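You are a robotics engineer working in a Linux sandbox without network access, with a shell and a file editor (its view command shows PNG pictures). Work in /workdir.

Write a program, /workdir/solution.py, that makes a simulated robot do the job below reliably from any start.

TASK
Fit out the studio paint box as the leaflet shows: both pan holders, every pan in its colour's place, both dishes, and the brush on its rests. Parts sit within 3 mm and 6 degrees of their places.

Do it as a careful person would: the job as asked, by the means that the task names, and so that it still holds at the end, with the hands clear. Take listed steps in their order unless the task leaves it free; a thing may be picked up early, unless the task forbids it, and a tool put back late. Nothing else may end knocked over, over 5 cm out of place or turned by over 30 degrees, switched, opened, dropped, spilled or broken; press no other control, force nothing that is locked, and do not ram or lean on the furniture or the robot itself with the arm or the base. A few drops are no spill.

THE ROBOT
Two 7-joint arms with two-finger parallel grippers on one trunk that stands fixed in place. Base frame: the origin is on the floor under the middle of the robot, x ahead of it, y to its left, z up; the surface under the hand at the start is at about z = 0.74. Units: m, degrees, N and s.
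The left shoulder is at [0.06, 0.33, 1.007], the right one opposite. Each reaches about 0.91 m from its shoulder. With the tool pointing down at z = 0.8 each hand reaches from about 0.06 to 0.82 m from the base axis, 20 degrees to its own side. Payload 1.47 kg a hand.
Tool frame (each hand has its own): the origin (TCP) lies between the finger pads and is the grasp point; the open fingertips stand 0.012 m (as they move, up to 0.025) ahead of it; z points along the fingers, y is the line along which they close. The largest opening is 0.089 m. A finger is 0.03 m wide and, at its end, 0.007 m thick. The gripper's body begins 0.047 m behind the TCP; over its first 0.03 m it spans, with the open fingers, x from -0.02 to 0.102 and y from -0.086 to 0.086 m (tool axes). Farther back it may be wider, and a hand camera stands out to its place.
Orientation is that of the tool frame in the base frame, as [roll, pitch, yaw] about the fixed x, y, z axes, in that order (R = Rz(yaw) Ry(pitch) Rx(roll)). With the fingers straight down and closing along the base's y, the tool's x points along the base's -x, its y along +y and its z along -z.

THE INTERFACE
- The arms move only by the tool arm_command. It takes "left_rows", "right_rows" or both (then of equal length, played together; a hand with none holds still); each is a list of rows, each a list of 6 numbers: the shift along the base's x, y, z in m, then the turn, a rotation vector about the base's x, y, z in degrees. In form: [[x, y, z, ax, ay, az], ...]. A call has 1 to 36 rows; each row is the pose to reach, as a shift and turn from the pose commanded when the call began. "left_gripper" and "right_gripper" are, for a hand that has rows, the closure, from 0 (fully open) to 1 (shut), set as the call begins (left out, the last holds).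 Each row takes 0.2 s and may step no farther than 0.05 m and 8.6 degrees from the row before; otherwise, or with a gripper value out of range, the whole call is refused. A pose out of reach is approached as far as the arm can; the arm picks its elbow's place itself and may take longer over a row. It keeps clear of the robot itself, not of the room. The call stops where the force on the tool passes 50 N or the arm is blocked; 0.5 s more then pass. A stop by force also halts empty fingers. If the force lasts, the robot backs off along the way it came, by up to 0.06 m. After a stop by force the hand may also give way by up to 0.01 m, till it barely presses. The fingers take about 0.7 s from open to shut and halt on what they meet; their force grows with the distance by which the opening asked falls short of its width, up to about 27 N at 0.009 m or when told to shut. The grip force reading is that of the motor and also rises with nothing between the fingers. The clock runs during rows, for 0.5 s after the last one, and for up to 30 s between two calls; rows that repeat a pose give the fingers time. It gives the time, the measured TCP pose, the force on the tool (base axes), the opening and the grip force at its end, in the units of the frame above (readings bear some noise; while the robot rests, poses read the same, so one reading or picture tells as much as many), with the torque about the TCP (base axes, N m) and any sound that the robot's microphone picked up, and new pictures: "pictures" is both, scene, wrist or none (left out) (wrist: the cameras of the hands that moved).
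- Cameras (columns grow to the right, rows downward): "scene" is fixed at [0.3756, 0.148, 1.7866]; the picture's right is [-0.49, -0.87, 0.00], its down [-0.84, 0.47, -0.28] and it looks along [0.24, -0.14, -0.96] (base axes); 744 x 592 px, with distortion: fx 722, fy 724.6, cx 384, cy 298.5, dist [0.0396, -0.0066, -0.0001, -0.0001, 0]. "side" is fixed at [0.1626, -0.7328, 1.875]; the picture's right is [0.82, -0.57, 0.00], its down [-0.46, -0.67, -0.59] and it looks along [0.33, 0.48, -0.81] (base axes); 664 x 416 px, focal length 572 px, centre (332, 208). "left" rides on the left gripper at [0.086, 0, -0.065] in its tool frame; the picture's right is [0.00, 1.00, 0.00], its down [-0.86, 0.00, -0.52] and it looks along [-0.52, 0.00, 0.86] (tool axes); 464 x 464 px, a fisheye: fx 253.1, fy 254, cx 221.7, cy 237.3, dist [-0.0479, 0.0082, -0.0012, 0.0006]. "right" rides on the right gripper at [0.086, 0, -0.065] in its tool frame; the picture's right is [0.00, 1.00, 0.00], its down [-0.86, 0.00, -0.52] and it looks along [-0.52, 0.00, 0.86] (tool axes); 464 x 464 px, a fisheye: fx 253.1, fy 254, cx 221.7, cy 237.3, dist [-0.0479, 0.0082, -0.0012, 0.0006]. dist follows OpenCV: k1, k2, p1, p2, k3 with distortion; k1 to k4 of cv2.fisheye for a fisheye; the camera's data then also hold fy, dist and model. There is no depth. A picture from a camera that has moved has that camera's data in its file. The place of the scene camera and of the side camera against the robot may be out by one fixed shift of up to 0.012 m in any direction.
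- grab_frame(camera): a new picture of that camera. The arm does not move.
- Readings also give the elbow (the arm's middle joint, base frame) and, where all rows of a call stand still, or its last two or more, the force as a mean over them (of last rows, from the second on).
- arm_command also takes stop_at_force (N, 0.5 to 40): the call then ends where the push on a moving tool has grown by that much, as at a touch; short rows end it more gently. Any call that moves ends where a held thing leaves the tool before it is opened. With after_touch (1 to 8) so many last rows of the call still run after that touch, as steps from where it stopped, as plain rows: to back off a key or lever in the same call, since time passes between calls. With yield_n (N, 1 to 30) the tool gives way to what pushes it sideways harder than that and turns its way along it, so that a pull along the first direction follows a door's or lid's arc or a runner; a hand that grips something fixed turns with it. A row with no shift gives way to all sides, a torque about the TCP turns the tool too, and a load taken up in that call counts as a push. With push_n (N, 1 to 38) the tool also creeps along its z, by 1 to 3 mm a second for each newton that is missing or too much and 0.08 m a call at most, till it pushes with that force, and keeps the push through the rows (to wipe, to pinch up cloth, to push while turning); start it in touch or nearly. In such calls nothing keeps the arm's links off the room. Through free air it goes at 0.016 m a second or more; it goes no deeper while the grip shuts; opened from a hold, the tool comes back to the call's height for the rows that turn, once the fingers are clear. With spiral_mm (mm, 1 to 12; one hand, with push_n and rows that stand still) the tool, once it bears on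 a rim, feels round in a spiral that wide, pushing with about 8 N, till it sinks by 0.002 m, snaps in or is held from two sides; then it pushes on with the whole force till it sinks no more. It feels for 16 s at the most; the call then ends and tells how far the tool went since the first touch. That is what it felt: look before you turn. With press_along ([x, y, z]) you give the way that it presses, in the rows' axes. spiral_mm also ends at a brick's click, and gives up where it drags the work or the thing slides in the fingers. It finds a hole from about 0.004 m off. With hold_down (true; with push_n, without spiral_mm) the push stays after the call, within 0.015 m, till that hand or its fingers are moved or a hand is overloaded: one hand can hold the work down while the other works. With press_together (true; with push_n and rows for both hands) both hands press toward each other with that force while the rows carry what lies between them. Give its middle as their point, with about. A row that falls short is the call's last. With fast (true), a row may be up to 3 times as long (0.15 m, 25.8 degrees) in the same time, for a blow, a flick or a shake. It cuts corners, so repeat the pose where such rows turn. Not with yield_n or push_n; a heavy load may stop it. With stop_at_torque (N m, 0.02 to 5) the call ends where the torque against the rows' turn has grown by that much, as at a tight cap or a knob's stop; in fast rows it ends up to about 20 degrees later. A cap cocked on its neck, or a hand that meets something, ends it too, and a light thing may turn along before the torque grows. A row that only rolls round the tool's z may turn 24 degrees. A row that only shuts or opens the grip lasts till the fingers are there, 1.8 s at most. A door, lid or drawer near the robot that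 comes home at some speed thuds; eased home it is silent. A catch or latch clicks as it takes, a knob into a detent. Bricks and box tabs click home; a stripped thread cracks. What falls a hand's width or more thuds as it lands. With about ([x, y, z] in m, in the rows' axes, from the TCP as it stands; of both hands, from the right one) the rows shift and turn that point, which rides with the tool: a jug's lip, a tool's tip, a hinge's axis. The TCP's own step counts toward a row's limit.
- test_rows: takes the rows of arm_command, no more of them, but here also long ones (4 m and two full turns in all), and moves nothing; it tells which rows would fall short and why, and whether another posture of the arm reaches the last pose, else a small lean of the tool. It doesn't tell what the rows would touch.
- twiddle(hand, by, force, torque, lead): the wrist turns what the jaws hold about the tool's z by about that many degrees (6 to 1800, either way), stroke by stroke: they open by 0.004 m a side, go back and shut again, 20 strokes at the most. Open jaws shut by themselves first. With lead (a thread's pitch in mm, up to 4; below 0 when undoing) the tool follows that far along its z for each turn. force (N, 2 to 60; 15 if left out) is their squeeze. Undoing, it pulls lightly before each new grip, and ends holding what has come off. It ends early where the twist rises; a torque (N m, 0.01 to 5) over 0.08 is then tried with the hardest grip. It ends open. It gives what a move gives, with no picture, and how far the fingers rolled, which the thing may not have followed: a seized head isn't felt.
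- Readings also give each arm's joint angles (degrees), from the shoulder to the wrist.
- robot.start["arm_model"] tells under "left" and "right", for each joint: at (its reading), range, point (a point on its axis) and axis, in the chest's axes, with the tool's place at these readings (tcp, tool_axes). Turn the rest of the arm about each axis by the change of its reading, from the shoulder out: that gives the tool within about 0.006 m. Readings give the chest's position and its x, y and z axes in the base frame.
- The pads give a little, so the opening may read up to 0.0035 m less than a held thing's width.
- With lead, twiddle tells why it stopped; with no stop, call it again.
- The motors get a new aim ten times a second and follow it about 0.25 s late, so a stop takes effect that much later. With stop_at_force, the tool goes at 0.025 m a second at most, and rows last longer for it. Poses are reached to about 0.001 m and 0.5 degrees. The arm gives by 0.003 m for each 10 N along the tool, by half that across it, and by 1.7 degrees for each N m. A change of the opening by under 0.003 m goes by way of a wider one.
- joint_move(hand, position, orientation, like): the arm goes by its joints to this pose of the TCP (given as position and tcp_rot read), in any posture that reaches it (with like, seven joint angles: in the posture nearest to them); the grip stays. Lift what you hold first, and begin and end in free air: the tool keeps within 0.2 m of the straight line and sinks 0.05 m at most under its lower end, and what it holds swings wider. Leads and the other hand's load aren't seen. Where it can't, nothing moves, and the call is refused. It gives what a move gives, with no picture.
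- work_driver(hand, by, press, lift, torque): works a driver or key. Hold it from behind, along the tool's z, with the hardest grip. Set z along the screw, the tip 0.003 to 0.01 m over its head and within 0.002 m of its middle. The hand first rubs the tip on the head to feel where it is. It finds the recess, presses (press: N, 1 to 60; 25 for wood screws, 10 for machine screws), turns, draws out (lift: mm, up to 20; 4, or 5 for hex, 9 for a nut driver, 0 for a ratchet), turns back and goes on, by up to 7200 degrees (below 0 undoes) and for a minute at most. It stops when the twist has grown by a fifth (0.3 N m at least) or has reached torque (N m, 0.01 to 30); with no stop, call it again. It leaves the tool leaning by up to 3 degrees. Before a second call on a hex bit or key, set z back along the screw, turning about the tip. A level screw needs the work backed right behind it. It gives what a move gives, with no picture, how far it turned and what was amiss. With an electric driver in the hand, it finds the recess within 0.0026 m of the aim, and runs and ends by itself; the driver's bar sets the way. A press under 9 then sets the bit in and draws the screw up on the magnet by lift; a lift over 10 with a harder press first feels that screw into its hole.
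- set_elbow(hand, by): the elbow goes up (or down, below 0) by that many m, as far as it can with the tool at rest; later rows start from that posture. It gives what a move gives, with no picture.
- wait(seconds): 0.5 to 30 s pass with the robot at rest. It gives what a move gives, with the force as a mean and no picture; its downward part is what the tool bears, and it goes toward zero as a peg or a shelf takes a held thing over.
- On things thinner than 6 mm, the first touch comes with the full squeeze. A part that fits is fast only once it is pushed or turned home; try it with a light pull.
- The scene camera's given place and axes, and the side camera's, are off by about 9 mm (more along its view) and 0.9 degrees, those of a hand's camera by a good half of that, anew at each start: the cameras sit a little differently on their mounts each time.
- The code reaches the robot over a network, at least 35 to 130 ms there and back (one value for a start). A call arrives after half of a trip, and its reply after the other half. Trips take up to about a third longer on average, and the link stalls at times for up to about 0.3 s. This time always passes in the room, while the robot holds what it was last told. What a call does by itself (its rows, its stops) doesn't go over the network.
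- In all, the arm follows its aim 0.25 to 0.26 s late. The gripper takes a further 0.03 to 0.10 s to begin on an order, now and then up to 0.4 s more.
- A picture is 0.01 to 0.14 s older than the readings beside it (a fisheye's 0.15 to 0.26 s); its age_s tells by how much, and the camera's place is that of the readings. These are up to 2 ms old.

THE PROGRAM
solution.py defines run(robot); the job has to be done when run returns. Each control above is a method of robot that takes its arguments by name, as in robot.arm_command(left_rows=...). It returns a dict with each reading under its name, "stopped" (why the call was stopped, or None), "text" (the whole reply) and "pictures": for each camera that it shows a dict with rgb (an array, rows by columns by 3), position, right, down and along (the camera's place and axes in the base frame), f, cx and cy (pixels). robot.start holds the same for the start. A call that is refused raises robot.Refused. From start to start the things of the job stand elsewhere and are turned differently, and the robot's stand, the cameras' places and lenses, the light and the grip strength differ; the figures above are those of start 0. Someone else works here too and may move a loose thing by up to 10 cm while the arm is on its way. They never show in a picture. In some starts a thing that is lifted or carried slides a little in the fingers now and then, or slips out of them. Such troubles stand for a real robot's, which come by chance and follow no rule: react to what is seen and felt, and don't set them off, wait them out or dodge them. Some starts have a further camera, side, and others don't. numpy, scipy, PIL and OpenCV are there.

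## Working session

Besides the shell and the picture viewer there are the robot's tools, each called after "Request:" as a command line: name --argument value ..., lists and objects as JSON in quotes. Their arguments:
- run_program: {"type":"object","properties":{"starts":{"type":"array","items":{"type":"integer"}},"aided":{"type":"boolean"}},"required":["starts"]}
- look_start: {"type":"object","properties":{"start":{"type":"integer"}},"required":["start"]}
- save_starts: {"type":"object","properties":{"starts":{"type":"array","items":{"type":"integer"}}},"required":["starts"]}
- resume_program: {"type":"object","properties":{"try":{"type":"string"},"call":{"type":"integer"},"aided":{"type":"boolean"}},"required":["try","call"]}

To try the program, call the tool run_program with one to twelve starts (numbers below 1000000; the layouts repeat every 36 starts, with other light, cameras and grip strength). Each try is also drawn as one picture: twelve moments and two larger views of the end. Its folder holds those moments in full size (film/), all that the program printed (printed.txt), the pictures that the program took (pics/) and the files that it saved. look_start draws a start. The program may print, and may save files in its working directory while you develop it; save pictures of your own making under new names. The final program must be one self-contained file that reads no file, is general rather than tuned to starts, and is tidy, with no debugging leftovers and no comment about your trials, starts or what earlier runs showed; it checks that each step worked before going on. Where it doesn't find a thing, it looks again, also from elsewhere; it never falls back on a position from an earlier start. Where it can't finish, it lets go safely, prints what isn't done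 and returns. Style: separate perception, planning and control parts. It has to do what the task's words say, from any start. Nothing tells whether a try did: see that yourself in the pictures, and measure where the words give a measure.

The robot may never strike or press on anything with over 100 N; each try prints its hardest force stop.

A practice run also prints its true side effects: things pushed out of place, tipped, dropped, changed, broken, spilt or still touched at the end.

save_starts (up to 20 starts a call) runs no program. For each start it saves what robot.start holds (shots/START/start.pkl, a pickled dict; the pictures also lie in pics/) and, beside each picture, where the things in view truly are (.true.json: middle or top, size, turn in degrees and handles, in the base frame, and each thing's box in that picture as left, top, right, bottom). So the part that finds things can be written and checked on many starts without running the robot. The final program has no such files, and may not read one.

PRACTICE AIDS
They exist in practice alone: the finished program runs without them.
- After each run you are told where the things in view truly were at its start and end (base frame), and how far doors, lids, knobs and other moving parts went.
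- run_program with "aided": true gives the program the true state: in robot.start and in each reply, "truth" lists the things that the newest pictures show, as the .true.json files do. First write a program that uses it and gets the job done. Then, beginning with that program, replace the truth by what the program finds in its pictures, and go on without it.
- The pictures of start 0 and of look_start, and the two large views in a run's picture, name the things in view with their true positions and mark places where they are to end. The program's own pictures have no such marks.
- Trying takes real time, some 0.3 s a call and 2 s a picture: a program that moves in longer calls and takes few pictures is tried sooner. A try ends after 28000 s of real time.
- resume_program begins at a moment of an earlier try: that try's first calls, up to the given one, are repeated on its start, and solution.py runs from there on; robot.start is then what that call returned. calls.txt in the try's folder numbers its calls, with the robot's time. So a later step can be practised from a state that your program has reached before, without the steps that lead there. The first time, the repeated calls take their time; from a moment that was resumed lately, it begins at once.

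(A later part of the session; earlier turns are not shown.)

```bash
cd /workdir && cat src/28_scene.py src/30_reach.py src/32_grips.py
```

```text
# ----------------------------------------------------------------------------------------------
# Perception: the scene as a whole
# ----------------------------------------------------------------------------------------------

def refit(thing, pictures, moves, cover, contents=()):
    """A thing's pose in these pictures, if it is within a few mm of where it was, and how well they show it.

    The edges of its `contents` stand in for those that they hide.
    """
    if not pictures:
        return thing.frame, 0.0
    if thing.shape not in PANS:
        edges = Edges.join(thing.shape.edges, *[c.shape.edges.at(inverse(thing.frame) @ c.frame) for c in contents])
        return fit(edges, thing.frame, pictures, moves, (5, 3, 2), cover)
    rough, fine = PanScore(pictures, thing.position, 1 * MM), PanScore(pictures, thing.position)
    frames, _ = rough.climb(thing.shape, thing.frame[None], 1 * MM, 3, moves, rounds=3, count=60)
    frames, scores = fine.climb(thing.shape, frames, 0.5 * MM, 2, moves, rounds=4, count=60)
    if lean_of(thing.frame) < 60:
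        frames[0], _ = fit(thing.shape.edges, frames[0], pictures, moves, (2.5, 1.5), cover)
    return frames[0], scores[0]


def stands_proud(thing, quality, pictures, cover):
    """Whether the pictures show a part clearly better with an edge on the rim of its hollow than lying in it."""
    leans = [(0, 0, 0), (9, 0, 0), (-9, 0, 0), (0, 12, 0), (0, -12, 0)]
    guesses = above(thing.frame, 2 * MM) @ pose(turn=leans if thing.shape in PANS else leans[:1])
    frame, rating = max((refit(Thing(thing.shape, guess), pictures, FREE, cover) for guess in guesses),
                        key=lambda match: match[1])
    body = thing.shape.solids[0]
    rise = (body.at(frame).corners() - body.at(thing.frame).corners())[..., 2].max()
    note("proud", thing.shape.name, rise / MM, rating - quality, inverse(thing.frame) @ frame)
    return rise > 3.3 * MM and rating > quality + 0.08


def ground(table):
    return Solids.spanning((-500, 2000, -2000, 2000, -40, 0)).at(level(0, 0, table))


def solids_of(things):
    return Solids.join([thing.solids for thing in things])


class Scene:
    """What is on the table and where, and which part is meant for which place."""

    SEEN, SURE = 0.3, 0.55

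    def __init__(self, box, leaflet, paints):
        self.box, self.leaflet, self.paints = box, leaflet, paints
        self.table = box.position[2] - BOX.size[2]
        self.mats, self.stands, self.parts, self.clutter = [], [], [], Solids()

    def _bearers(self):
        return [self.box] + self.mats + [part for part in self.fitted() if part.shape in HOLDERS]

    def _things(self):
        return [self.box, self.leaflet] + self.mats + self.stands + self.parts

    def floors(self):
        """The surfaces on which a part may lie flat."""
        return Solids.join([ground(self.table)] + [thing.solids[0] for thing in self._bearers()])

    def obstacles(self, without=None):
        """Everything that stands on those surfaces."""
        bearers = self._bearers()
        return Solids.join([self.clutter] + [thing.solids[1:] if thing in bearers else thing.solids
                                             for thing in self._things() if thing is not without])

    def _kit(self):
        """The box with what sits in it, the surfaces that have hollows being as low as those."""
        bearers = self._bearers()
        return Solids.join([Solids.join([thing.solids[0].at(pose(-HOLLOW * UP)), thing.solids[1:]])
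                            if thing in bearers else thing.solids for thing in [self.box] + self.fitted()])

    def _surroundings(self):
        """What a loose pan may rest against, other than its like."""
        things = [self.leaflet] + self.mats + self.stands + [part for part in self.loose() if part.shape not in PANS]
        return Solids.join([ground(self.table), self._kit(), solids_of(things)])

    def cover(self, without=None):
        """What may hide a thing from a camera."""
        return solids_of([self.leaflet] + [part for part in self.parts if part is not without])

    def seated(self, place):
        return next((part for part in self.parts if part.seat is place), None)

    def fitted(self):
        """The parts that sit in their places, the holders first."""
        return sorted((part for part in self.parts if part.seat), key=lambda part: part.seat.step)

    def loose(self):
        return [part for part in self.parts if not part.seat]

    def empty_places(self):
        return [place for place in PLACES if not self.seated(place)]

    def base_of(self, place):
        """The thing that takes the part for this place."""
        return place.within and self.seated(place.within) or self.box

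    def target(self, place):
        base = self.base_of(place)
        return base.frame @ (place.frame if base is self.box else inverse(place.within.frame) @ place.frame)

    def lies_at(self, part, place):
        return np.linalg.norm(part.position - origin(self.target(place))) < 8 * MM

    def doubtful(self, part):
        """Whether a part needs a closer look before it is gripped."""
        return not part.inspected and (part.shape not in PANS or not part.upright or part.quality < self.SURE)

    def _misfit(self, part, place):
        """Below 0 if this part may be the one for this place."""
        misfit = 0.2 - part.quality + 0.05 * np.linalg.norm(part.position - origin(self.target(place)))
        if part.shape not in PANS:
            return misfit
        apart = 0.1 if part.tint is None else tint_distance(part.tint[None], self.paints[part.shape])[0, place.pocket]
        if lean_of(part.frame) > 60:
            apart = 0.4 * min(apart, 0.25)
        return misfit + 3 * apart if apart < 0.14 else 1.0

    def choice(self):
        """The loose part that is meant for each empty place."""
        places, parts = self.empty_places(), self.loose()
        misfits = np.array([[self._misfit(part, place) if part.shape is place.shape else 1.0 for part in parts]
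                            for place in places]).reshape(len(places), len(parts))
        pairs = zip(*linear_sum_assignment(np.minimum(misfits, 0)))
        return {places[i]: parts[j] for i, j in pairs if misfits[i, j] < 0}

    def blockers(self, place, part):
        """The other loose parts that lie on or right beside a place."""
        return [other for other in self.loose() if other is not part
                and other.solids.clearance(place.shape.solids, self.target(place)) < 10 * MM]

    def neighbours(self, part):
        """The other loose parts that may keep the hand from a part."""
        return [other for other in self.loose()
                if other is not part and other.solids.distances(part.position).min() < 60 * MM]

    def _shift(self, thing, frame):
        """Give a thing a new pose; the box and what sits in it move as one."""
        kit, motion = [self.box] + self.fitted(), frame @ inverse(thing.frame)
        for moved in kit if thing in kit else [thing]:
            moved.frame = motion @ moved.frame

    def track(self, thing, picture, hidden=Solids()):
        """Bring a thing's place up to date from one close picture; false if it isn't there."""
        pans = [part for part in self.fitted() if thing.seat and part.seat.within is thing.seat]
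        frame, quality = refit(thing, [picture], SLIDING, Solids.join([self.cover(thing), hidden]), pans)
        note("track", thing, frame, quality)
        if quality < self.SEEN or np.linalg.norm(origin(frame) - thing.position) > 5 * MM:
            return False
        if thing.shape is BRUSH:  # One view along the brush tells little of where its ends are.
            frame = frame @ pose([-(inverse(thing.frame) @ frame)[0, 3], 0, 0])
        self._shift(thing, frame)
        return True

    def confirm(self, part, place, pictures, closely=False):
        """Whether these pictures show the part sitting in this place; it is marked accordingly.

        Only close pictures from several sides tell whether it is all the way down.
        """
        target, cover = self.target(place), self.cover(part)
        top = pose([0, 0, part.shape.size[2] / 2])
        views = best_pictures(pictures, origin(target @ top), 5)
        frame, quality = refit(Thing(part.shape, target), views, SLIDING, cover)
        offset, tint = inverse(target) @ frame, part.tint
        sits = (quality > self.SEEN and np.linalg.norm(origin(offset)) < 2.3 * MM
                and abs(wrap(yaw_of(offset), part.shape.period)) < 6)
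        if sits and part.shape in PANS:
            tint = colour_at(origin(frame @ top), views)
            sits = tint_distance(tint[None], self.paints[part.shape])[0, place.pocket] < 0.16
            note("tint", place.name, tint_distance(tint[None], self.paints[part.shape])[0].round(2))
        if sits and closely and len(views) > 1:
            sits = not stands_proud(Thing(part.shape, frame), quality, views, cover)
        note("confirm", place.name, sits, len(views), offset, quality)
        if sits:
            part.seat, part.frame, part.tint = place, frame, tint
        else:
            part.unseat()
        return sits

    def check_kit(self, pictures, closely=False):
        """Find the box again, and confirm all that sat in it; closely, also that no two colours are mixed up."""
        self._follow_box(pictures)
        for part in self.fitted():
            self.confirm(part, part.seat, pictures, closely)
        for shape in PANS if closely else ():
            pans = [part for part in self.fitted() if part.shape is shape]
            tints = np.reshape([pan.tint for pan in pans], (-1, 3))
            apart = tint_distance(tints, self.paints[shape][[pan.seat.pocket for pan in pans]])
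            rows, columns = linear_sum_assignment(apart)
            if np.trace(apart) > apart[rows, columns].sum() + 0.06:
                for row in rows[rows != columns]:
                    pans[row].unseat()

    def match_again(self, part, pictures):
        """Put what close pictures show of a part in its stead."""
        self.parts.remove(part)
        floors = self.floors()
        if part.shape in PANS:
            found = match_pan(part.position, pictures, floors, self._kit(), self._surroundings(), part)
        elif part.shape is DISH:
            found = match_dish(part.position, pictures, floors)
        else:
            found = match_long_thing(part.shape, level(*part.position[:2], self.table, yaw_of(part.frame)), pictures)
        note("again", part, found)
        if found.quality > self.SEEN:
            self.parts.append(replace(found, inspected=True))

    def update(self, pictures, thorough=False):
        """Find everything anew in an overview; a thorough search also tries what only one picture hints at."""
        self.parts = self.fitted()
        self.check_kit(pictures)
        unsure, self.parts = self.loose(), self.fitted()
        self.mats = find_mats(pictures, self.table)
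        self._find_long_parts(pictures)
        self._find_small_parts(pictures, 1 if thorough else 2)
        chosen = list(self.choice().values())
        self.parts = [part for part in self.parts if part.seat or part in chosen or part.quality > 0.47]
        self.parts += [part for part in unsure if solids_of(self.loose()).distances(part.position).min(initial=1) > 0]
        self.clutter = find_clutter(pictures, self.table, solids_of(self._things()))

    def _follow_box(self, pictures):
        """Find the box again; what sits in it goes with it."""
        frame, quality = refit(self.box, best_pictures(pictures, self.box.position, 8), SLIDING, self.cover())
        note("box", self.box, frame, quality)
        if quality < 0.5 and (box := find_box(pictures, self.table)):
            views = best_pictures(pictures, box.position, 8)
            for guess in box.frame @ spin(2, np.array([0, 180])):
                cover = solids_of(self.fitted()).at(guess @ inverse(self.box.frame))
                frame, quality = max((frame, quality), fit(BOX.edges, guess, views, SLIDING, (8, 5, 3, 2), cover),
                                     key=lambda match: match[1])
        self._shift(self.box, frame)

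    def _find_long_parts(self, pictures):
        """The holders and the brush, and the stands on which they were laid out."""
        known = solids_of([self.leaflet] + self.parts)
        for shapes, hue in ((HOLDERS, "holder"), ((BRUSH,), "brush")):
            missing = [shape for shape in shapes if all(part.shape is not shape for part in self.parts)]
            self.parts += find_long_things(missing, hue, pictures, self.table, known) if missing else []
        cradles = [Thing(CRADLE, part.frame @ pose([0, 0, -11 * MM])) for part in self.loose()
                   if part.shape is BRUSH and part.position[2] - self.floors().top(part.position)[0] > 8 * MM]
        self.stands = cradles or [stand for stand in self.stands if stand.shape is CRADLE]
        if not any(part.shape in HOLDERS for part in self.loose()):
            known = solids_of([self.leaflet, self.box] + self.parts + self.stands)
            self.stands += find_long_things([STRIP, STRIP], "strip", pictures, self.table, known)

    def _find_small_parts(self, pictures, votes):
        floors = self.floors()
        cover = solids_of([self.leaflet] + self.parts)
        patches = [even_patches(picture, floors, cover) for picture in pictures]
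        missing = sum(place.shape is DISH for place in self.empty_places())
        if missing:
            dishes = [match_dish(spot, pictures, floors) for spot in agreed_spots(patches, (500, 2600), 16 * MM, votes)]
            self.parts += apart_from_each_other([dish for dish in dishes if dish.quality > 0.42])[:missing]
        spots = agreed_spots(patches, (25, 560), 9 * MM, votes)
        taken = solids_of(self.fitted() + [part for part in self.loose() if part.shape is DISH])
        for on_parts in (False, True):
            if any(place.shape in PANS and place not in self.choice() for place in self.empty_places()):
                self._find_pans([spot for spot in spots if np.isfinite(taken.top(spot)[0]) == on_parts], pictures)

    def _find_pans(self, spots, pictures):
        floors, kit, solids, pans = self.floors(), self._kit(), self._surroundings(), []
        for spot in spots:
            if not np.isfinite(solids_of([pan for pan in pans if pan.quality > 0.5]).top(spot)[0]):
                pans.append(match_pan(spot, pictures, floors, kit, solids))
        self.parts += apart_from_each_other([pan for pan in pans if pan.quality > self.SEEN])


def apart_from_each_other(things):
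    """The best matches first, without those that lie inside a better one."""
    kept = []
    for thing in sorted(things, key=lambda thing: -thing.quality):
        if solids_of(kept).distances(thing.position).min(initial=1) > 4 * MM:
            kept.append(thing)
    return kept


# ----------------------------------------------------------------------------------------------
# Planning: what the arms can reach
# ----------------------------------------------------------------------------------------------

def tool_pose(position, yaw, tilt=0.0):
    """Fingers down; yaw 0 has the camera on the robot's side, and a tilt over 0 raises it."""
    return pose(position) @ spin(2, yaw) @ spin(1, 180.0 + np.asarray(tilt))


class Reach:
    """One arm with its elbow up: which tool poses suit it, and how it turns between them."""

    STRETCH_MARGIN = 10 * MM
    NEAREST_WRIST = 0.2
    LEAST_BEND = 14.0
    MOST_TWIST = 138.0
    TRUNK_MARGIN = 0.19
    MOST_CROSSING = 0.28

    def __init__(self, model, chest):
        points, axes = np.array(model["point"]) + chest, np.array(model["axis"])
        along = np.array(model["tool_axes"])[2]
        self.shoulder, self.outward = points[1], np.sign(points[1, 1])
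        self.upper = np.linalg.norm(points[3] - points[1])
        self.fore = np.linalg.norm(points[5] - points[3])
        self.skew = np.arccos(abs(unit(points[5] - points[3]) @ axes[4]))
        to_tool = model["tcp"] + chest - points[5]
        self.length = to_tool @ along
        self.offset = np.linalg.norm(to_tool - self.length * along)
        self.signs = np.sign(axes[0][2]), -np.sign(axes[6] @ along)

    def bearing(self, position):
        d = position - self.shoulder
        return np.degrees(np.arctan2(d[..., 1], d[..., 0]))

    def posture(self, tools):
        """The wrist's place and distance from the shoulder, its bend, and the last joint's twist."""
        along = tools[..., :3, 2]
        back = origin(tools) - self.length * along
        forearm = unit((origin(tools) - self.shoulder) * [1, 1, 0]) + UP * 0.5
        for _ in range(5):
            outward = unit(forearm - along * dot(forearm, along)[..., None])
            wrist = back - self.offset * outward
            d = wrist - self.shoulder
            span = np.linalg.norm(d, axis=-1)
            cosine = (span ** 2 + self.fore ** 2 - self.upper ** 2) / (2 * span * self.fore)
            slope = np.arcsin(d[..., 2] / span) - np.arccos(np.clip(cosine, -1, 1)) - self.skew
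            forearm = unit(d * [1, 1, 0]) * np.cos(slope)[..., None] + UP * np.sin(slope)[..., None]
        bend = np.degrees(np.arccos(np.clip(dot(forearm, along), -1, 1)))
        upward = unit(d * [1, 1, 0]) * -np.sin(slope)[..., None] + UP * np.cos(slope)[..., None]
        bend = np.where(dot(along, upward) < 0, bend, -bend)
        x = tools[..., :3, 0]
        twist = np.degrees(np.arctan2(dot(np.cross(x, outward), along), dot(x, outward)))
        return wrist, span, bend, twist

    def slack(self, tools):
        """How far poses keep from each of the arm's limits; 1 is ample."""
        wrist, span, bend, twist = self.posture(tools)
        return np.stack([(self.upper + self.fore - self.STRETCH_MARGIN - span) / 0.015,
                         (span - self.NEAREST_WRIST) / 0.04,
                         (bend - self.LEAST_BEND) / 12,
                         (self.MOST_TWIST - np.abs(twist)) / 30,
                         (wrist[..., 2] - tools[..., 2, 3] - 0.07) / 0.04,
                         (tools[..., 0, 3] - self.TRUNK_MARGIN) / 0.04,
                         (tools[..., 1, 3] * self.outward + self.MOST_CROSSING) / 0.05])

    def strain(self, tools):
        """0 for an easy pose, about 1 near a limit, and infinite where the margin to one is used up."""
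        slack = self.slack(tools)
        strain = np.sum(np.maximum(1 - slack, 0) ** 2 + 8 * np.maximum(-slack, 0), 0)
        return np.where(slack.min(0) < -0.4, np.inf, strain)

    def _coordinates(self, tool):
        tilt = turn_between(-UP, tool[:3, 2])
        yaw = yaw_of(pose(turn=-tilt) @ tool)
        return np.r_[origin(tool), tilt, wrap(yaw - self.bearing(origin(tool)))]

    def between(self, start, goal):
        """Closely spaced poses on a straight line, turning the way that the last joint allows."""
        a, b = self._coordinates(start), self._coordinates(goal)
        count = 2 + int(max(np.linalg.norm(b[:3] - a[:3]) / 0.008, np.abs(b[3:] - a[3:]).max() / 3))
        c = np.linspace(a, b, count)
        yaw = c[:, 6] + self.bearing(c[:, :3]) + 180
        return nudge(tool_pose(c[:, :3], yaw), turn=c[:, 3:6])

    def joints_like(self, tool):
        """Rough joint angles of the elbow-up posture at a pose."""
        _, _, bend, twist = self.posture(tool)
        return [float(v) for v in (self.signs[0] * self.bearing(origin(tool)), 0, 0, 110, 0, bend,
                                   self.signs[1] * twist)]


# ----------------------------------------------------------------------------------------------
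# Planning: grips
# ----------------------------------------------------------------------------------------------

@dataclass
class Handling:
    """How a shape may be held (mm and degrees).

    The fingers close along its y axis turned by one of `jaws`, and lean about that line by one of
    `pitches`. Their tips pass its middle by one of `depths`, one of `offsets` aside. `area` is the
    contact that makes a firm hold, of which a grip needs the share `least`. A `skew` is a turn away
    from square that the pads undo in closing.
    """
    jaws: tuple
    pitches: range
    offsets: range
    depths: tuple
    area: float
    least: float = 0.35
    skews: tuple = ()
    rolls: tuple = (0,)


PAN_HANDLING = Handling((0, 90), range(0, 360, 6), range(-12, 13, 3), (-6, -4.5, -3, -1.5, 0, 1.5, 3), 80,
                        skews=tuple(skew for a in (12, -12, 24, -24, 36, -36) for skew in ((0, 0, a), (a * 0.7, 0, 0))))
HOLDER_HANDLING = Handling((0,), range(1), range(-24, 25, 8), (-0.7, 0, 1, 2.5, 4), 140, least=0.6,
                           skews=tuple((roll, 0, 0) for roll in (4, -4, 8, -8, 12, -12)))
HANDLING = {FULL_PAN: PAN_HANDLING, HALF_PAN: PAN_HANDLING, FULL_HOLDER: HOLDER_HANDLING, HALF_HOLDER: HOLDER_HANDLING,
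            DISH: Handling((0,), range(-30, 31, 10), range(1), (-5, -2, 1), 330),
            BRUSH: Handling((0, 180), range(-20, 21, 10), range(-2, 3, 2), (2.5, 4, 6), 270,
                            rolls=(0, 10, -10, 20, -20, 30, -30))}


def symmetries(shape):
    """The turns that leave a shape as it was."""
    yaw, roll = grid(np.arange(0, 360, max(shape.period, 15)), HANDLING[shape].rolls)
    return spin(2, yaw) @ spin(0, roll)


@dataclass(eq=False)
class Grips:
    """Grips of one width: the tool's poses in the shape's frame as it shuts and as it holds, and their costs."""
    width: float
    opening: float
    square: bool
    picks: np.ndarray
    holds: np.ndarray
    costs: np.ndarray

    @property
    def release(self):
        return self.width + 6 * MM


@functools.cache
def grips_for(shape):
    """All sets of grips for a shape, the better ones first."""
    way, sets = HANDLING[shape], []
    pitch, offset, depth = grid(way.pitches, way.offsets, way.depths)
    lean, tip = spin(1, 180.0 + pitch), pose(np.c_[offset, 0 * offset, depth] * MM)
    for jaw in way.jaws:
        length, width, height = np.abs(spin(2, jaw)[:3, :3]) @ shape.size
        u, w = grid((np.arange(40) - 19.5) / 40 * length, (np.arange(20) - 9.5) / 20 * height)
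        face = transform(inverse(lean @ tip), np.c_[u, 0 * u, w])
        beside, tool = np.abs(face[..., 0]) < PAD_HALF_WIDTH, lean @ tip @ pose([0, 0, -tip_reach(width)])
        for skew in ((0, 0, 0),) + way.skews:
            covered = beside & (face[..., 2] < -np.radians(abs(skew[0])) * width / 2)
            firmness = covered.mean(1) * length * height / MM ** 2 / way.area
            lever = np.abs(covered @ u) / np.maximum(covered.sum(1), 1)
            costs = (0.1 + 3 * np.maximum(1 - firmness, 0) ** 2 + (lever / (12 * MM)) ** 2 + (offset / 30) ** 2
                     + depth / 100 + any(skew) * (1 + np.abs(skew) @ [0.12, 0, 0.07]))
            span, firm = np.abs(pose(turn=skew)[1, :3]) @ [length, width, height], firmness > way.least
            picks, holds = spin(2, jaw) @ pose(turn=skew) @ tool[firm], spin(2, jaw) @ tool[firm]
            sets += [Grips(width, span + spare, not any(skew), picks, holds, costs[firm] + extra)
                     for spare, extra in ((14 * MM, 0), (6 * MM, 0.6)) if firm.any()]
    return sorted(sets, key=lambda grips: grips.costs.min())


def squared(held, hold):
    """A part's pose in the tool frame once the pads have lined it up as in `hold`, and centred it."""
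    across = held[:3, :3] @ hold[:3, 1]
    return nudge(held, [0, -held[1, 3], 0], turn_between(across, np.array([0.0, 1.0, 0.0])))
```

```bash
cd /workdir && cat src/34_plan.py src/40_control.py
```

```text
# ----------------------------------------------------------------------------------------------
# Planning: transfers, routes and viewpoints
# ----------------------------------------------------------------------------------------------

def padded_hand(opening, widest=None):
    return Solids.join([finger_solids(opening, widest), HAND_BODY.grown(4 * MM), HAND_CAMERA.grown(4 * MM)])


@dataclass
class Transfer:
    """One pick and place. `pick` and `hold` are tool poses in the part's frame.

    `goal` is the part's pose when it is let go: in the frame of `place`, or of the base if there is none.
    """
    side: str
    part: Thing
    grips: Grips
    pick: np.ndarray
    hold: np.ndarray
    goal: np.ndarray
    cost: float
    place: Place = None

    def holds(self, opening):
        """Whether shut fingers that stand this far apart have the part between them."""
        if self.grips.square:
            return -3.5 * MM < opening - self.grips.width < 2.5 * MM
        return min(self.part.shape.size[:2]) - 3.5 * MM < opening < self.grips.opening


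class Planner:
    """Plans for both arms among these obstacles and floors; the first floor is the table."""

    MOST_LEAN = 52.0

    def __init__(self, reaches, floors, obstacles=Solids()):
        self.reaches, self.floors = reaches, floors
        self.table = floors.corners()[0, :, 2].max()
        self.obstacles = Solids.join([floors.at(pose(-3 * MM * UP)), obstacles])

    def _crowding(self, hand, tools):
        """The cost of how close the hand comes to things on its way straight down to these poses."""
        gap = self.obstacles.clearance(hand, above(tools[:, None], np.array([0, 15 * MM, HOVER])), 3.5 * MM).min(1)
        blocked = (gap < 0.2 * MM) | (self.floors.clearance(hand, tools, 1 * MM) < 0.7 * MM)
        return np.where(blocked, np.inf, ((3.5 * MM - gap) / (3 * MM)) ** 2)

    def _easiest(self, side, frames, costs, grips, hand):
        """For each grip, which of these poses of the part suits the arm best, and its cost."""
        reach, tools = self.reaches[side], frames[:, None] @ grips
        lean = 180 - lean_of(tools)
        lowest = (tools[..., 2, :3] @ hand.corners().reshape(-1, 3).T).min(-1) + tools[..., 2, 3]
        crossing = np.maximum(-tools[..., 1, 3] * reach.outward, 0)
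        total = costs[:, None] + (lean / 35) ** 2 + (crossing / 0.25) ** 2
        able = (lean < self.MOST_LEAN) & (lowest > self.table + 0.7 * MM)
        total[~able] = np.inf
        total[able] += np.maximum(reach.strain(tools[able]), reach.strain(above(tools[able])))
        rows, columns = np.argsort(total, 0)[:4], np.arange(len(grips))
        total, tools = total[rows, columns], tools[rows, columns]
        able = np.isfinite(total)
        if able.any():
            total[able] += self._crowding(hand, tools[able])
        return rows[total.argmin(0), columns], total.min(0)

    def _transfer(self, part, goals, goal_costs, sets):
        """The cheapest way to bring a part to one of these poses, or None."""
        turns, best = symmetries(part.shape), None
        starts = part.frame @ turns
        for grips, side in itertools.product(sets, SIDES):
            lean = (180 - lean_of(starts[:, None] @ grips.picks)).min(0)
            least = np.where(lean < self.MOST_LEAN, grips.costs + (lean / 35) ** 2, np.inf)
            order = np.argsort(least)[:np.isfinite(least).sum()]
            for batch in np.array_split(order, len(order) // 40 + 1):
                if not len(batch) or best and least[batch[0]] > best.cost - 0.05:
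                    break
                start, costs = self._easiest(side, starts, np.zeros(len(starts)), grips.picks[batch],
                                             padded_hand(grips.width, grips.opening))
                costs += grips.costs[batch]
                keep = costs < (best.cost if best else np.inf)
                batch, start, costs = batch[keep], start[keep], costs[keep]
                if not len(batch):
                    continue
                goal, more = self._easiest(side, goals, goal_costs, grips.holds[batch],
                                           padded_hand(grips.width, grips.release))
                n = np.argmin(costs + more)
                if costs[n] + more[n] < (best.cost if best else np.inf):
                    turn = turns[start[n]]
                    best = Transfer(side, part, grips, turn @ grips.picks[batch[n]], turn @ grips.holds[batch[n]],
                                    goals[goal[n]] @ inverse(turn), costs[n] + more[n])
        return best

    def to_place(self, part, place, target):
        """Straight into its place: only for a part that lies level and can be gripped squarely."""
        if not part.upright:
            return None
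        goals = above(target @ symmetries(part.shape), 1.2 * MM)
        move = self._transfer(part, goals, np.zeros(len(goals)), [g for g in grips_for(part.shape) if g.square])
        return move and replace(move, goal=inverse(target) @ above(move.goal, -1.2 * MM), place=place)

    def _free_spots(self, shape, yaw):
        """Level poses on the open table that both arms reach easily, a few for each quarter turn, and their costs."""
        x, y = grid(np.arange(0.31, 0.66, 0.03), np.arange(-0.36, 0.37, 0.03))
        things = self.obstacles[1:]
        spots, costs = [], []
        for quarter in range(4):
            frames = level(x, y, self.table, yaw + 90 * quarter)
            gap = things.clearance(shape.solids, above(frames, shape.size[2] / 2), 60 * MM)
            cost = ((60 * MM - gap) / (30 * MM)) ** 2 + ((x - 0.4) / 0.3) ** 2 + (y / 0.25) ** 2 + 0.2 * (quarter % 2)
            best = [n for n in np.argsort(cost)[:2] if gap[n] > 15 * MM]
            spots.append(frames[best])
            costs.append(cost[best])
        costs = np.concatenate(costs)
        return np.concatenate(spots), costs - costs.min(initial=np.inf)

    def aside(self, part, yaw):
        """Onto the open table, right way up if that can be done, else on any side from which it can be righted."""
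        spots, spot_costs = self._free_spots(part.shape, yaw)
        pan = part.shape in PANS
        leans = [(0, 0, 0)] + [lean for a in (15, -15, 30, -30) for lean in ((a, 0, 0), (0, a, 0)) if pan]
        for lies in (LIES[:1], LIES[1:5], LIES[5:])[:3 if pan else 1]:
            spot, lie, lean, drop = grid(range(len(spots)), range(len(lies)), range(len(leans)), [1.2, 3, 5.5])
            turns = pose(turn=np.array(leans)[lean]) @ pose(turn=np.array(lies)[lie])
            goals = above(spots[spot] @ turns, depth_below(part.shape, turns) + drop * MM)
            costs = spot_costs[spot] + (np.abs(leans).sum(1)[lean] / 35) ** 2 + ((drop - 1.2) / 5) ** 2
            move = len(goals) and self._transfer(part, goals, costs, grips_for(part.shape))
            if move:
                return move
        return None

    def resting_spot(self, move, yaw):
        """Where on the open table a held part can be set down as it is, or None."""
        shape, grips = move.part.shape, move.grips
        spots, costs = self._free_spots(shape, yaw)
        if not len(spots):
            return None
        goals = above(spots, shape.size[2] / 2 + 1.2 * MM)
        best, cost = self._easiest(move.side, goals, costs, move.hold[None], padded_hand(grips.width, grips.release))
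        return goals[best[0]] if np.isfinite(cost[0]) else None

    def route(self, side, start, goal, load):
        """A path on which the arm stays within its limits and `load`, in the tool frame, stays clear."""
        reach = self.reaches[side]
        room = min(15 * MM, self.obstacles.clearance(load, np.array([start, goal])).min() - 1 * MM)
        slack = min(-0.3, reach.slack(np.array([start, goal])).min() - 0.1)

        def drawn_in(tool, lift, back):
            return nudge(tool, (lift * UP + back * unit((reach.shoulder - origin(tool)) * [1, 1, 0])) * MM)

        detours = [[]] + [[drawn_in(start, *way), drawn_in(goal, *way)]
                          for way in ((30, 0), (50, 30), (80, 80), (120, 0), (140, 140))]
        front = np.array([0.48, 0.4 * reach.shoulder[1], self.table + 0.2])
        detours += [[stops[0], tool_pose(front, 180 + reach.bearing(front)), stops[1]] for stops in detours[1:]]
        for stops in detours:
            stops = [start] + stops + [goal]
            path = np.concatenate([reach.between(a, b) for a, b in zip(stops, stops[1:])])
            if reach.slack(path).min() > slack and self.obstacles.clearance(load, path).min() >= room:
                return path
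        return None

    def viewpoint(self, side, mount, target, azimuth, slant, distance):
        """The tool pose from which a hand's camera sees a target most nearly as wished, and its cost.

        The camera is to be at this distance, `slant` degrees from straight above toward `azimuth`.
        """
        reach = self.reaches[side]
        eye = target + (spin(2, azimuth) @ spin(1, slant))[:3, 2] * distance
        turn, tilt, back = grid(np.arange(-180, 180, 15), np.arange(-24, 37, 5), [0, 0.03, 0.06, 0.1])
        eyes = eye + back[:, None] * unit((reach.shoulder - eye) * [1, 1, 0])
        tools = tool_pose(eyes, 180 + azimuth + turn, tilt) @ pose(-origin(mount))
        sight = (tools @ mount)[:, :3, :3] @ [0, -0.26, 0.966]
        aside = np.linalg.norm(turn_between(sight, unit(target - eyes)), axis=1)
        costs = reach.strain(tools) + (aside / 16) ** 2 + np.abs(turn) / 100 + (back / 0.045) ** 2
        best = np.argsort(np.where(aside < 28, costs, np.inf))[:150]
        clear = (self.obstacles.clearance(padded_hand(OPENINGS[-2]), tools[best]) > 15 * MM) & (aside[best] < 28)
        n = best[clear.argmax()]
        return tools[n], costs[n] if clear.any() else np.inf


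# ----------------------------------------------------------------------------------------------
# Control
# ----------------------------------------------------------------------------------------------

class Trouble(Exception):
    """A step did not go as planned."""


class Arm:
    """Turns paths into calls for one arm, and keeps its newest readings.

    Rows count from the commanded pose, `aim`, round which the readings scatter by a mm or so;
    so it is carried from call to call and only drawn toward them.
    """

    ROW_SHIFT = 45 * MM
    ROW_TURN = 7.7
    MOST_ROWS = 30
    TOUCH = 3.0
    PUSH = 2.0

    def __init__(self, robot, side):
        self.robot, self.side = robot, side
        self._read(robot.start)
        self.aim = self.tool
        self.reach = Reach(robot.start["arm_model"][side], np.array(robot.start["chest position"]))
        self.camera = Camera(robot.start["pictures"][side], self.tool)

    def _read(self, reply):
        self.tool = pose(reply[self.side + "_position"])
        self.tool[:3, :3] = Rotation.from_euler("xyz", reply[self.side + "_tcp_rot"], degrees=True).as_matrix()
        self.opening = reply[self.side + "_gripper_width"]
        self.contorted = abs(reply[self.side + "_joint angles"][2]) > 65

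    def _call(self, control, **arguments):
        try:
            reply = getattr(self.robot, control)(**arguments)
        except self.robot.Refused as refusal:
            raise Trouble(f"the {self.side} arm refused a move: {refusal}") from None
        self._read(reply)
        return reply

    def _command(self, tools, opening=None, **options):
        options[self.side + "_rows"] = np.hstack(step_between(self.aim, np.asarray(tools))).tolist()
        if opening is not None:
            options[self.side + "_gripper"] = closure_for(opening)
        return self._call("arm_command", **options)

    def _settle(self, aim, share):
        """Take this as the commanded pose, drawn toward the reading by a share of their difference."""
        shift, turn = step_between(aim, self.tool)
        share = share if np.linalg.norm(shift) < 10 * MM else 1.0
        self.aim = nudge(aim, share * shift, share * turn)

    def height_over(self, tool):
        return self.tool[2, 3] - tool[2, 3]

    def _spaced(self, path, step):
        """Poses along a path, one a row, slowing down toward its end."""
        path = np.concatenate([[self.aim], path])
        shifts, turns = step_between(path[:-1], path[1:])
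        rows = np.maximum(np.linalg.norm(shifts, axis=1) / step, np.linalg.norm(turns, axis=1) / self.ROW_TURN)
        along = np.r_[0, np.cumsum(rows + 1e-9)]
        ease = min(0.4, along[-1] / 3)
        marks = np.r_[np.linspace(0, along[-1] - ease, int(along[-1] - ease) + 2)[1:], along[-1]]
        leg = np.clip(np.searchsorted(along, marks) - 1, 0, len(rows) - 1)
        share = ((marks - along[leg]) / np.diff(along)[leg])[:, None]
        return nudge(path[leg], shifts[leg] * share, turns[leg] * share)

    def follow(self, path, opening=None, look=False, step=ROW_SHIFT):
        """Go along closely spaced poses to the last one; with `look`, rest there and take a picture."""
        tools = self._spaced(path, step)
        tools = np.concatenate([tools] + [tools[-1:]] * 2 * look)
        parts = np.array_split(tools, (len(tools) - 1) // self.MOST_ROWS + 1)
        for part in parts:
            reply = self._command(part, opening, pictures="wrist" if look and part is parts[-1] else "none")
            self._settle(part[-1], 1.0 if reply["stopped"] else 0.2 * (part is parts[-1]))
            if reply["stopped"] or np.linalg.norm(origin(part[-1]) - origin(self.tool)) > 10 * MM:
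                raise Trouble(f"the {self.side} hand stopped short ({reply['stopped'] or 'out of reach'})")
        return Picture(self.camera, reply["pictures"][self.side]["rgb"], self.tool, self.opening) if look else None

    def swing(self, tool):
        """Go by the joints to the elbow-up posture at this pose."""
        angles = Rotation.from_matrix(tool[:3, :3]).as_euler("xyz", degrees=True)
        self._call("joint_move", hand=self.side, position=origin(tool).tolist(), orientation=angles.tolist(),
                   like=self.reach.joints_like(tool))
        self._settle(tool, 0.5)

    def lower(self, tool, step=8 * MM):
        """Go down to a pose on a straight line, unless something is touched first; true if it was."""
        tools = self._spaced([tool], step)
        touched = bool(self._command(tools, stop_at_force=self.TOUCH)["stopped"])
        if touched:
            tool = min(tools, key=lambda row: abs(self.height_over(row)))
            tool = above(tool, self.height_over(tool))
        self._settle(tool, 0.35)
        return touched

    def feel_down(self, tool, clear, past):
        """Go down until something is touched, gently from `clear` above a pose to `past` below it."""
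        if not self.lower(above(tool, clear)):
            self.lower(above(tool, -past), step=2 * MM)

    def scrub(self, tool, width):
        """Bear down lightly and feel round a pose in a figure of eight, so that a held part finds its hollow."""
        phase = np.arange(1, 17)[:, None] / 16 * 2 * np.pi
        shifts = width * (np.sin(2 * phase) * [1, 0, 0] + np.sin(phase) * [0, 1, 0])
        tools = nudge(above(tool, self.aim[2, 3] - tool[2, 3]), shifts, 0.35 * np.sin(3 * phase) * UP)
        self._command(tools, push_n=self.PUSH, press_along=(-UP).tolist())
        self._settle(above(tool, self.height_over(tool)), 0.2)

    def set_opening(self, opening):
        if self._command([self.aim], opening)["stopped"]:
            self.aim = self.tool
```

```bash
cd /workdir && cat src/50_job.py
```

```text
# ----------------------------------------------------------------------------------------------
# The job: getting about, looking and handling
# ----------------------------------------------------------------------------------------------

class Worker:
    """Both arms, of which one is out at a time, and the scene as far as they have seen it."""

    ROUGH_TABLE = 0.74
    OVERVIEW = [(x, y, slant) for x, slant, ys in ((0.41, 16, (0.5, 0.3, 0.1)), (0.6, 6, (0.1, 0.3, 0.5)),
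                                                   (0.79, -6, (0.5, 0.3, 0.1))) for y in ys]
    WIDER_VIEW = [(x, y, slant) for x, slant, ys in ((0.33, 16, (0.6, 0.2, 0)), (0.51, 11, (0, 0.2, 0.4, 0.6)),
                                                     (0.7, 0, (0.6, 0.4, 0.2, 0)), (0.86, -10, (0.2, 0.4))) for y in ys]
    ALL_ROUND = ((0, 31), (70, 11), (105, -4), (0, -9), (-70, 11), (-105, -4))
    SCRUBS = np.array([1.0, 1.6, 2.3]) * MM

    def __init__(self, robot):
        self.arms = {side: Arm(robot, side) for side in SIDES}
        self.scene, self.busy, self.load = None, None, None

    def planner(self, without=None):
        reaches = {side: arm.reach for side, arm in self.arms.items()}
        if not self.scene:
            return Planner(reaches, ground(self.ROUGH_TABLE))
        return Planner(reaches, self.scene.floors(), self.scene.obstacles(without))

    # Getting about

    def _rest(self, arm):
        return tool_pose([0.33, 0.48 * arm.reach.outward, self.ROUGH_TABLE + 0.24], 180 + 20 * arm.reach.outward)

    def _travel(self, arm, goal, opening=None, look=False, lift=0.0):
        """Take a hand to a pose by a free route, first straight up by `lift`."""
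        load = padded_hand(min(arm.opening, opening or 1), max(arm.opening, opening or 0))
        if self.load:
            load = Solids.join([load, self.load.solids])
        path = self.planner().route(arm.side, above(arm.tool, lift), goal, load)
        if path is None:
            raise Trouble(f"the {arm.side} arm has no free route")
        return arm.follow(path, opening, look)

    def _reach_out(self, arm, goal, opening):
        """Take an empty hand to a pose and give its picture from there; the other arm makes way."""
        if self.busy is not arm or arm.contorted:
            self.park()
        self.busy = arm
        return self._travel(arm, goal, opening, look=True)

    def park(self):
        """Bring the arm that is out to its rest, in its usual posture."""
        arm, self.busy = self.busy, None
        if arm:
            try:
                self._travel(arm, self._rest(arm))
            except Trouble:
                arm.follow([above(arm.tool, 2 * HOVER)])
                arm.swing(self._rest(arm))
            if arm.contorted:
                with suppress(Trouble):
                    arm.swing(self._rest(arm))

    def withdraw(self):
        """Set down whatever is between the fingers, and take the hand away."""
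        arm, load, self.load = self.busy, self.load, None
        if load and arm.opening > 5 * MM:
            arm.lower(above(arm.tool, -0.15))
        if load:
            arm.set_opening(min(arm.opening + 8 * MM, OPENINGS[-1]))
        if arm and arm.tool[2, 3] < self.ROUGH_TABLE + 0.1:
            arm.follow([above(arm.tool)], step=15 * MM)
        self.park()

    # Looking

    def _in_turn(self):
        return sorted(self.arms.values(), key=lambda arm: arm is not self.busy)

    def _views(self, arm, wishes):
        """Pictures from the viewpoints nearest to these (target, azimuth, slant, distance)."""
        planner = self.planner()
        views = [planner.viewpoint(arm.side, arm.camera.mount, *wish) for wish in wishes]
        return [self._reach_out(arm, tool, OPENINGS[-2]) for tool, cost in views if np.isfinite(cost)]

    def _overview(self, spots, turn=0):
        pictures = []
        for arm in self._in_turn():
            sign = arm.reach.outward
            targets = [(np.array([x, y * sign, self.ROUGH_TABLE]), slant) for x, y, slant in spots]
            pictures += self._views(arm, [(target, arm.reach.bearing(target) + turn * sign, slant, 0.24)
                                          for target, slant in targets])
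        return pictures

    def _round_the_box(self, box):
        pictures = []
        for arm in self._in_turn():
            bearing = arm.reach.bearing(box.position)
            pictures += self._views(arm, [(box.position, bearing + turn, tilt, 0.19) for turn, tilt in self.ALL_ROUND])
        return pictures

    def _close_ups(self, part):
        """Pictures of a part from three sides, by the better arm for it; a pan on edge is seen front and back."""
        planner, point = self.planner(), part.position

        def wishes(arm):
            bearing, slant, turns = arm.reach.bearing(point), 26, np.array([-110, 0, 110])
            if part.shape in PANS and abs(lean_of(part.frame) - 90) < 35:
                front = wrap(np.degrees(np.arctan2(part.frame[1, 2], part.frame[0, 2])) - bearing, 180)
                slant, turns = 40, front - np.copysign([0, 90, 180], front)
            return [(point, bearing + turn, slant, 0.16) for turn in turns]

        def effort(arm):
            costs = [min(planner.viewpoint(arm.side, arm.camera.mount, *wish)[1], 10) for wish in wishes(arm)]
            return sum(costs) + 1.5 * (arm is not self.busy) + max(-point[1] * arm.reach.outward, 0) / 0.1

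        arm = min(self.arms.values(), key=effort)
        return self._views(arm, wishes(arm))

    def get_to_know(self):
        """Find the box, fit the cameras' mounts on it, read the leaflet and find all the rest."""
        for arm in self.arms.values():
            arm.swing(self._rest(arm))
        cameras, pictures = [arm.camera for arm in self.arms.values()], []
        for spots in (self.OVERVIEW, self.WIDER_VIEW):
            pictures += self._overview(spots)
            for camera in cameras:
                balance_colours(camera, pictures)
            if box := find_box(pictures, self.ROUGH_TABLE):
                pictures += self._round_the_box(box)
                calibrate(cameras, pictures, box)
                leaflet = find_leaflet(pictures, box.position[2] - BOX.size[2])
                if leaflet and box.quality > 0.5:
                    self.scene = Scene(box, leaflet, read_leaflet(pictures, leaflet))
                    self.scene.update(pictures)
                    note("scene", self.scene)
                    return
        raise Trouble("the box or the leaflet is nowhere to be seen")

    def survey(self, thorough=False):
        pictures = self._overview(self.OVERVIEW) + (self._overview(self.WIDER_VIEW, 60) if thorough else [])
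        self.scene.update(pictures, thorough)
        note("scene", self.scene)

    def look_over(self):
        """Check from all sides that every part in the box sits as it should."""
        self.scene.check_kit(self._round_the_box(self.scene.box), closely=True)

    def inspect(self, part, place=None):
        """Look at a part closely: does it sit in its place, or else how does it lie?"""
        pictures = self._close_ups(part)
        if not (place and self.scene.lies_at(part, place) and self.scene.confirm(part, place, pictures, closely=True)):
            self.scene.match_again(part, pictures)

    # Handling

    def _pick(self, arm, move):
        part = move.part
        picture = self._reach_out(arm, above(part.frame @ move.pick), move.grips.opening)
        if not self.scene.track(part, picture):
            raise Trouble(f"the {part.shape.name} is not where it was seen")
        tool = part.frame @ move.pick
        if arm.lower(tool) and arm.height_over(tool) > 1.5 * MM:
            raise Trouble(f"the hand met something on its way down to the {part.shape.name}")
        arm.set_opening(0.0)
        self.scene.parts.remove(part)
        self.load = Thing(part.shape, squared(inverse(arm.tool) @ part.frame, move.hold))
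        note("held", self.load.frame @ move.hold, arm.opening / MM)
        self._check_hold(arm, move)

    def _check_hold(self, arm, move):
        if not move.holds(arm.opening):
            raise Trouble(f"the fingers do not hold the {move.part.shape.name} as they should")

    def _holding_at(self, frame):
        """The tool pose that has the held part at this pose."""
        return frame @ inverse(self.load.frame)

    def _insert(self, arm, move):
        """Bring the held part into its place, feeling for the hollow if it lands on the rim; true once it is home."""
        place, scene = move.place, self.scene
        picture = self._travel(arm, above(self._holding_at(scene.target(place) @ move.goal)), look=True,
                               lift=HOVER)
        self._check_hold(arm, move)
        if not scene.track(scene.base_of(place), picture, self.load.solids.at(arm.tool)):
            raise Trouble("the box is not where it was seen")
        home = self._holding_at(scene.target(place) @ move.goal)
        arm.feel_down(home, 9 * MM, 2 * MM)
        heights = [arm.height_over(home)]
        note("insert", inverse(home) @ arm.tool)
        for width in self.SCRUBS:
            if 1.9 * MM < heights[-1] < 12 * MM and not has_sunk_home(place.shape, heights):
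                arm.scrub(home, width)
                heights.append(arm.height_over(home))
                note("scrub", inverse(home) @ arm.tool)
        return has_sunk_home(place.shape, heights)

    def _set_down(self, arm, frame):
        tool = self._holding_at(frame)
        self._travel(arm, above(tool), lift=HOVER)
        arm.feel_down(tool, 5 * MM, 7 * MM)

    def _let_go(self, arm, move):
        """Open the fingers and draw the hand straight up; gives a picture from there."""
        move.part.frame, move.part.inspected = arm.tool @ self.load.frame, False
        arm.set_opening(move.grips.release)
        self.load = None
        self.scene.parts.append(move.part)
        return arm.follow([above(arm.tool)], look=True, step=15 * MM)

    def carry(self, move):
        """Make a transfer and check its outcome; a part that will not go home is set down on the table."""
        arm, part, place = self.arms[move.side], move.part, move.place
        note("carry", move)
        self._pick(arm, move)
        source = arm.tool @ self.load.frame
        try:
            home = bool(place) and (self._insert(arm, move) or self._insert(arm, move))
        except Trouble:
            if move.holds(arm.opening):
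                self._set_down(arm, source)
                self._let_go(arm, move)
            raise
        if not home:
            spot = self.planner().resting_spot(move, yaw_of(self.scene.box.frame)) if place else move.goal
            self._set_down(arm, source if spot is None else spot)
        picture = self._let_go(arm, move)
        if home and part.shape not in HOLDERS:
            self.scene.track(self.scene.base_of(place), picture)
            if self.scene.confirm(part, place, [picture]):
                return
        self.inspect(part, place)


def has_sunk_home(shape, heights):
    """Judge by the hand's heights over home, at the first touch and after each scrub.

    A small part that has slid in the fingers stands higher, but still drops into its hollow or stays there.
    """
    if heights[-1] <= 1.9 * MM:
        return True
    return shape not in HOLDERS and len(heights) > 1 and (heights[-1] < 2.9 * MM or heights[0] - heights[-1] > 3 * MM)


# ----------------------------------------------------------------------------------------------
# The job: deciding what to do next
# ----------------------------------------------------------------------------------------------

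class Stuck(Trouble):
    """With what is known of the scene, no move leads on."""


class Job:
    """Works through the leaflet's steps; after any setback the whole table is surveyed anew."""

    MOST_SETBACKS = 16
    MOST_TRIES = 10
    MOST_CHECKS = 3

    def __init__(self, robot):
        self.worker = Worker(robot)
        self.tries, self.checks = Counter(), 0
        self.uncovered = self.unchecked = False

    @property
    def scene(self):
        return self.worker.scene

    def _survey(self, thorough=False):
        self.worker.survey(thorough)
        self.uncovered = False

    def _carry(self, move):
        self.unchecked = True
        self.uncovered |= move.part.shape in HOLDERS
        self.worker.carry(move)

    def _plan(self, part, place):
        """The next move for a part: into its place, or first onto the open table if that is much safer."""
        planner, target = self.worker.planner(part), self.scene.target(place)
        direct = planner.to_place(part, place, target)
        if direct and (direct.cost < 1.2 or self.tries[place] >= 2):
            return direct
        detour = planner.aside(part, yaw_of(target))
        return direct if direct and (not detour or direct.cost < detour.cost + 1.0) else detour

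    def _clear_away(self, parts):
        """Inspect or move one of these parts; false if none can be moved."""
        for part in parts:
            if self.scene.doubtful(part):
                self.worker.inspect(part)
                return True
            if move := self.worker.planner(part).aside(part, yaw_of(self.scene.box.frame)):
                self._carry(move)
                return True
        return False

    def _advance(self, places):
        """Make one look or move toward filling these places."""
        scene, chosen = self.scene, self.scene.choice()
        wanted = [(place, chosen[place]) for place in places if place in chosen]
        for place, part in wanted:
            if scene.doubtful(part) or scene.lies_at(part, place) and not part.inspected:
                return self.worker.inspect(part, place)
            blockers = scene.blockers(place, part)
            move = not blockers and self._plan(part, place)
            self.tries[place] += bool(blockers or move)
            if move:
                return self._carry(move)
            if self._clear_away(blockers):
                return None
        for part in scene.loose():
            if part not in chosen.values() and not part.inspected and len(wanted) < len(places):
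                return self.worker.inspect(part)
        for place, part in wanted:
            self.tries[place] += 1
            if self._clear_away(scene.neighbours(part)):
                return None
        self.tries.update(dict.fromkeys(places, 3))
        raise Stuck("no way was found to fill " + names_of(places))

    def _next_places(self):
        """The empty places of the earliest step, without those that were given up."""
        places = [place for place in self.scene.empty_places() if self.tries[place] < self.MOST_TRIES
                  and (not place.within or self.scene.seated(place.within))]
        return [place for place in places if place.step == places[0].step]

    def _fill(self):
        """Fill the places, with a survey once the holders hide nothing any more and a check at the end."""
        while (places := self._next_places()) or self.unchecked and self.checks < self.MOST_CHECKS:
            if not places:
                self.worker.look_over()
                self.checks, self.unchecked = self.checks + 1, False
            elif self.uncovered and places[0].shape not in HOLDERS:
                self._survey()
            else:
                self._advance(places)

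    def work(self):
        setback = None
        for _ in range(self.MOST_SETBACKS):
            try:
                self.worker.withdraw()
                if self.scene:
                    self._survey(thorough=isinstance(setback, Stuck))
                else:
                    self.worker.get_to_know()
                self._fill()
                break
            except Trouble as trouble:
                print(f"Setback: {trouble}.")
                setback = trouble
        with suppress(Trouble):
            self.worker.withdraw()
        return self.scene.empty_places() if self.scene else PLACES


def names_of(places):
    return ", ".join(place.name for place in places)


def run(robot):
    empty = Job(robot).work()
    print(f"Not done: {names_of(empty)}." if empty else "The paint box is fitted out.")
```

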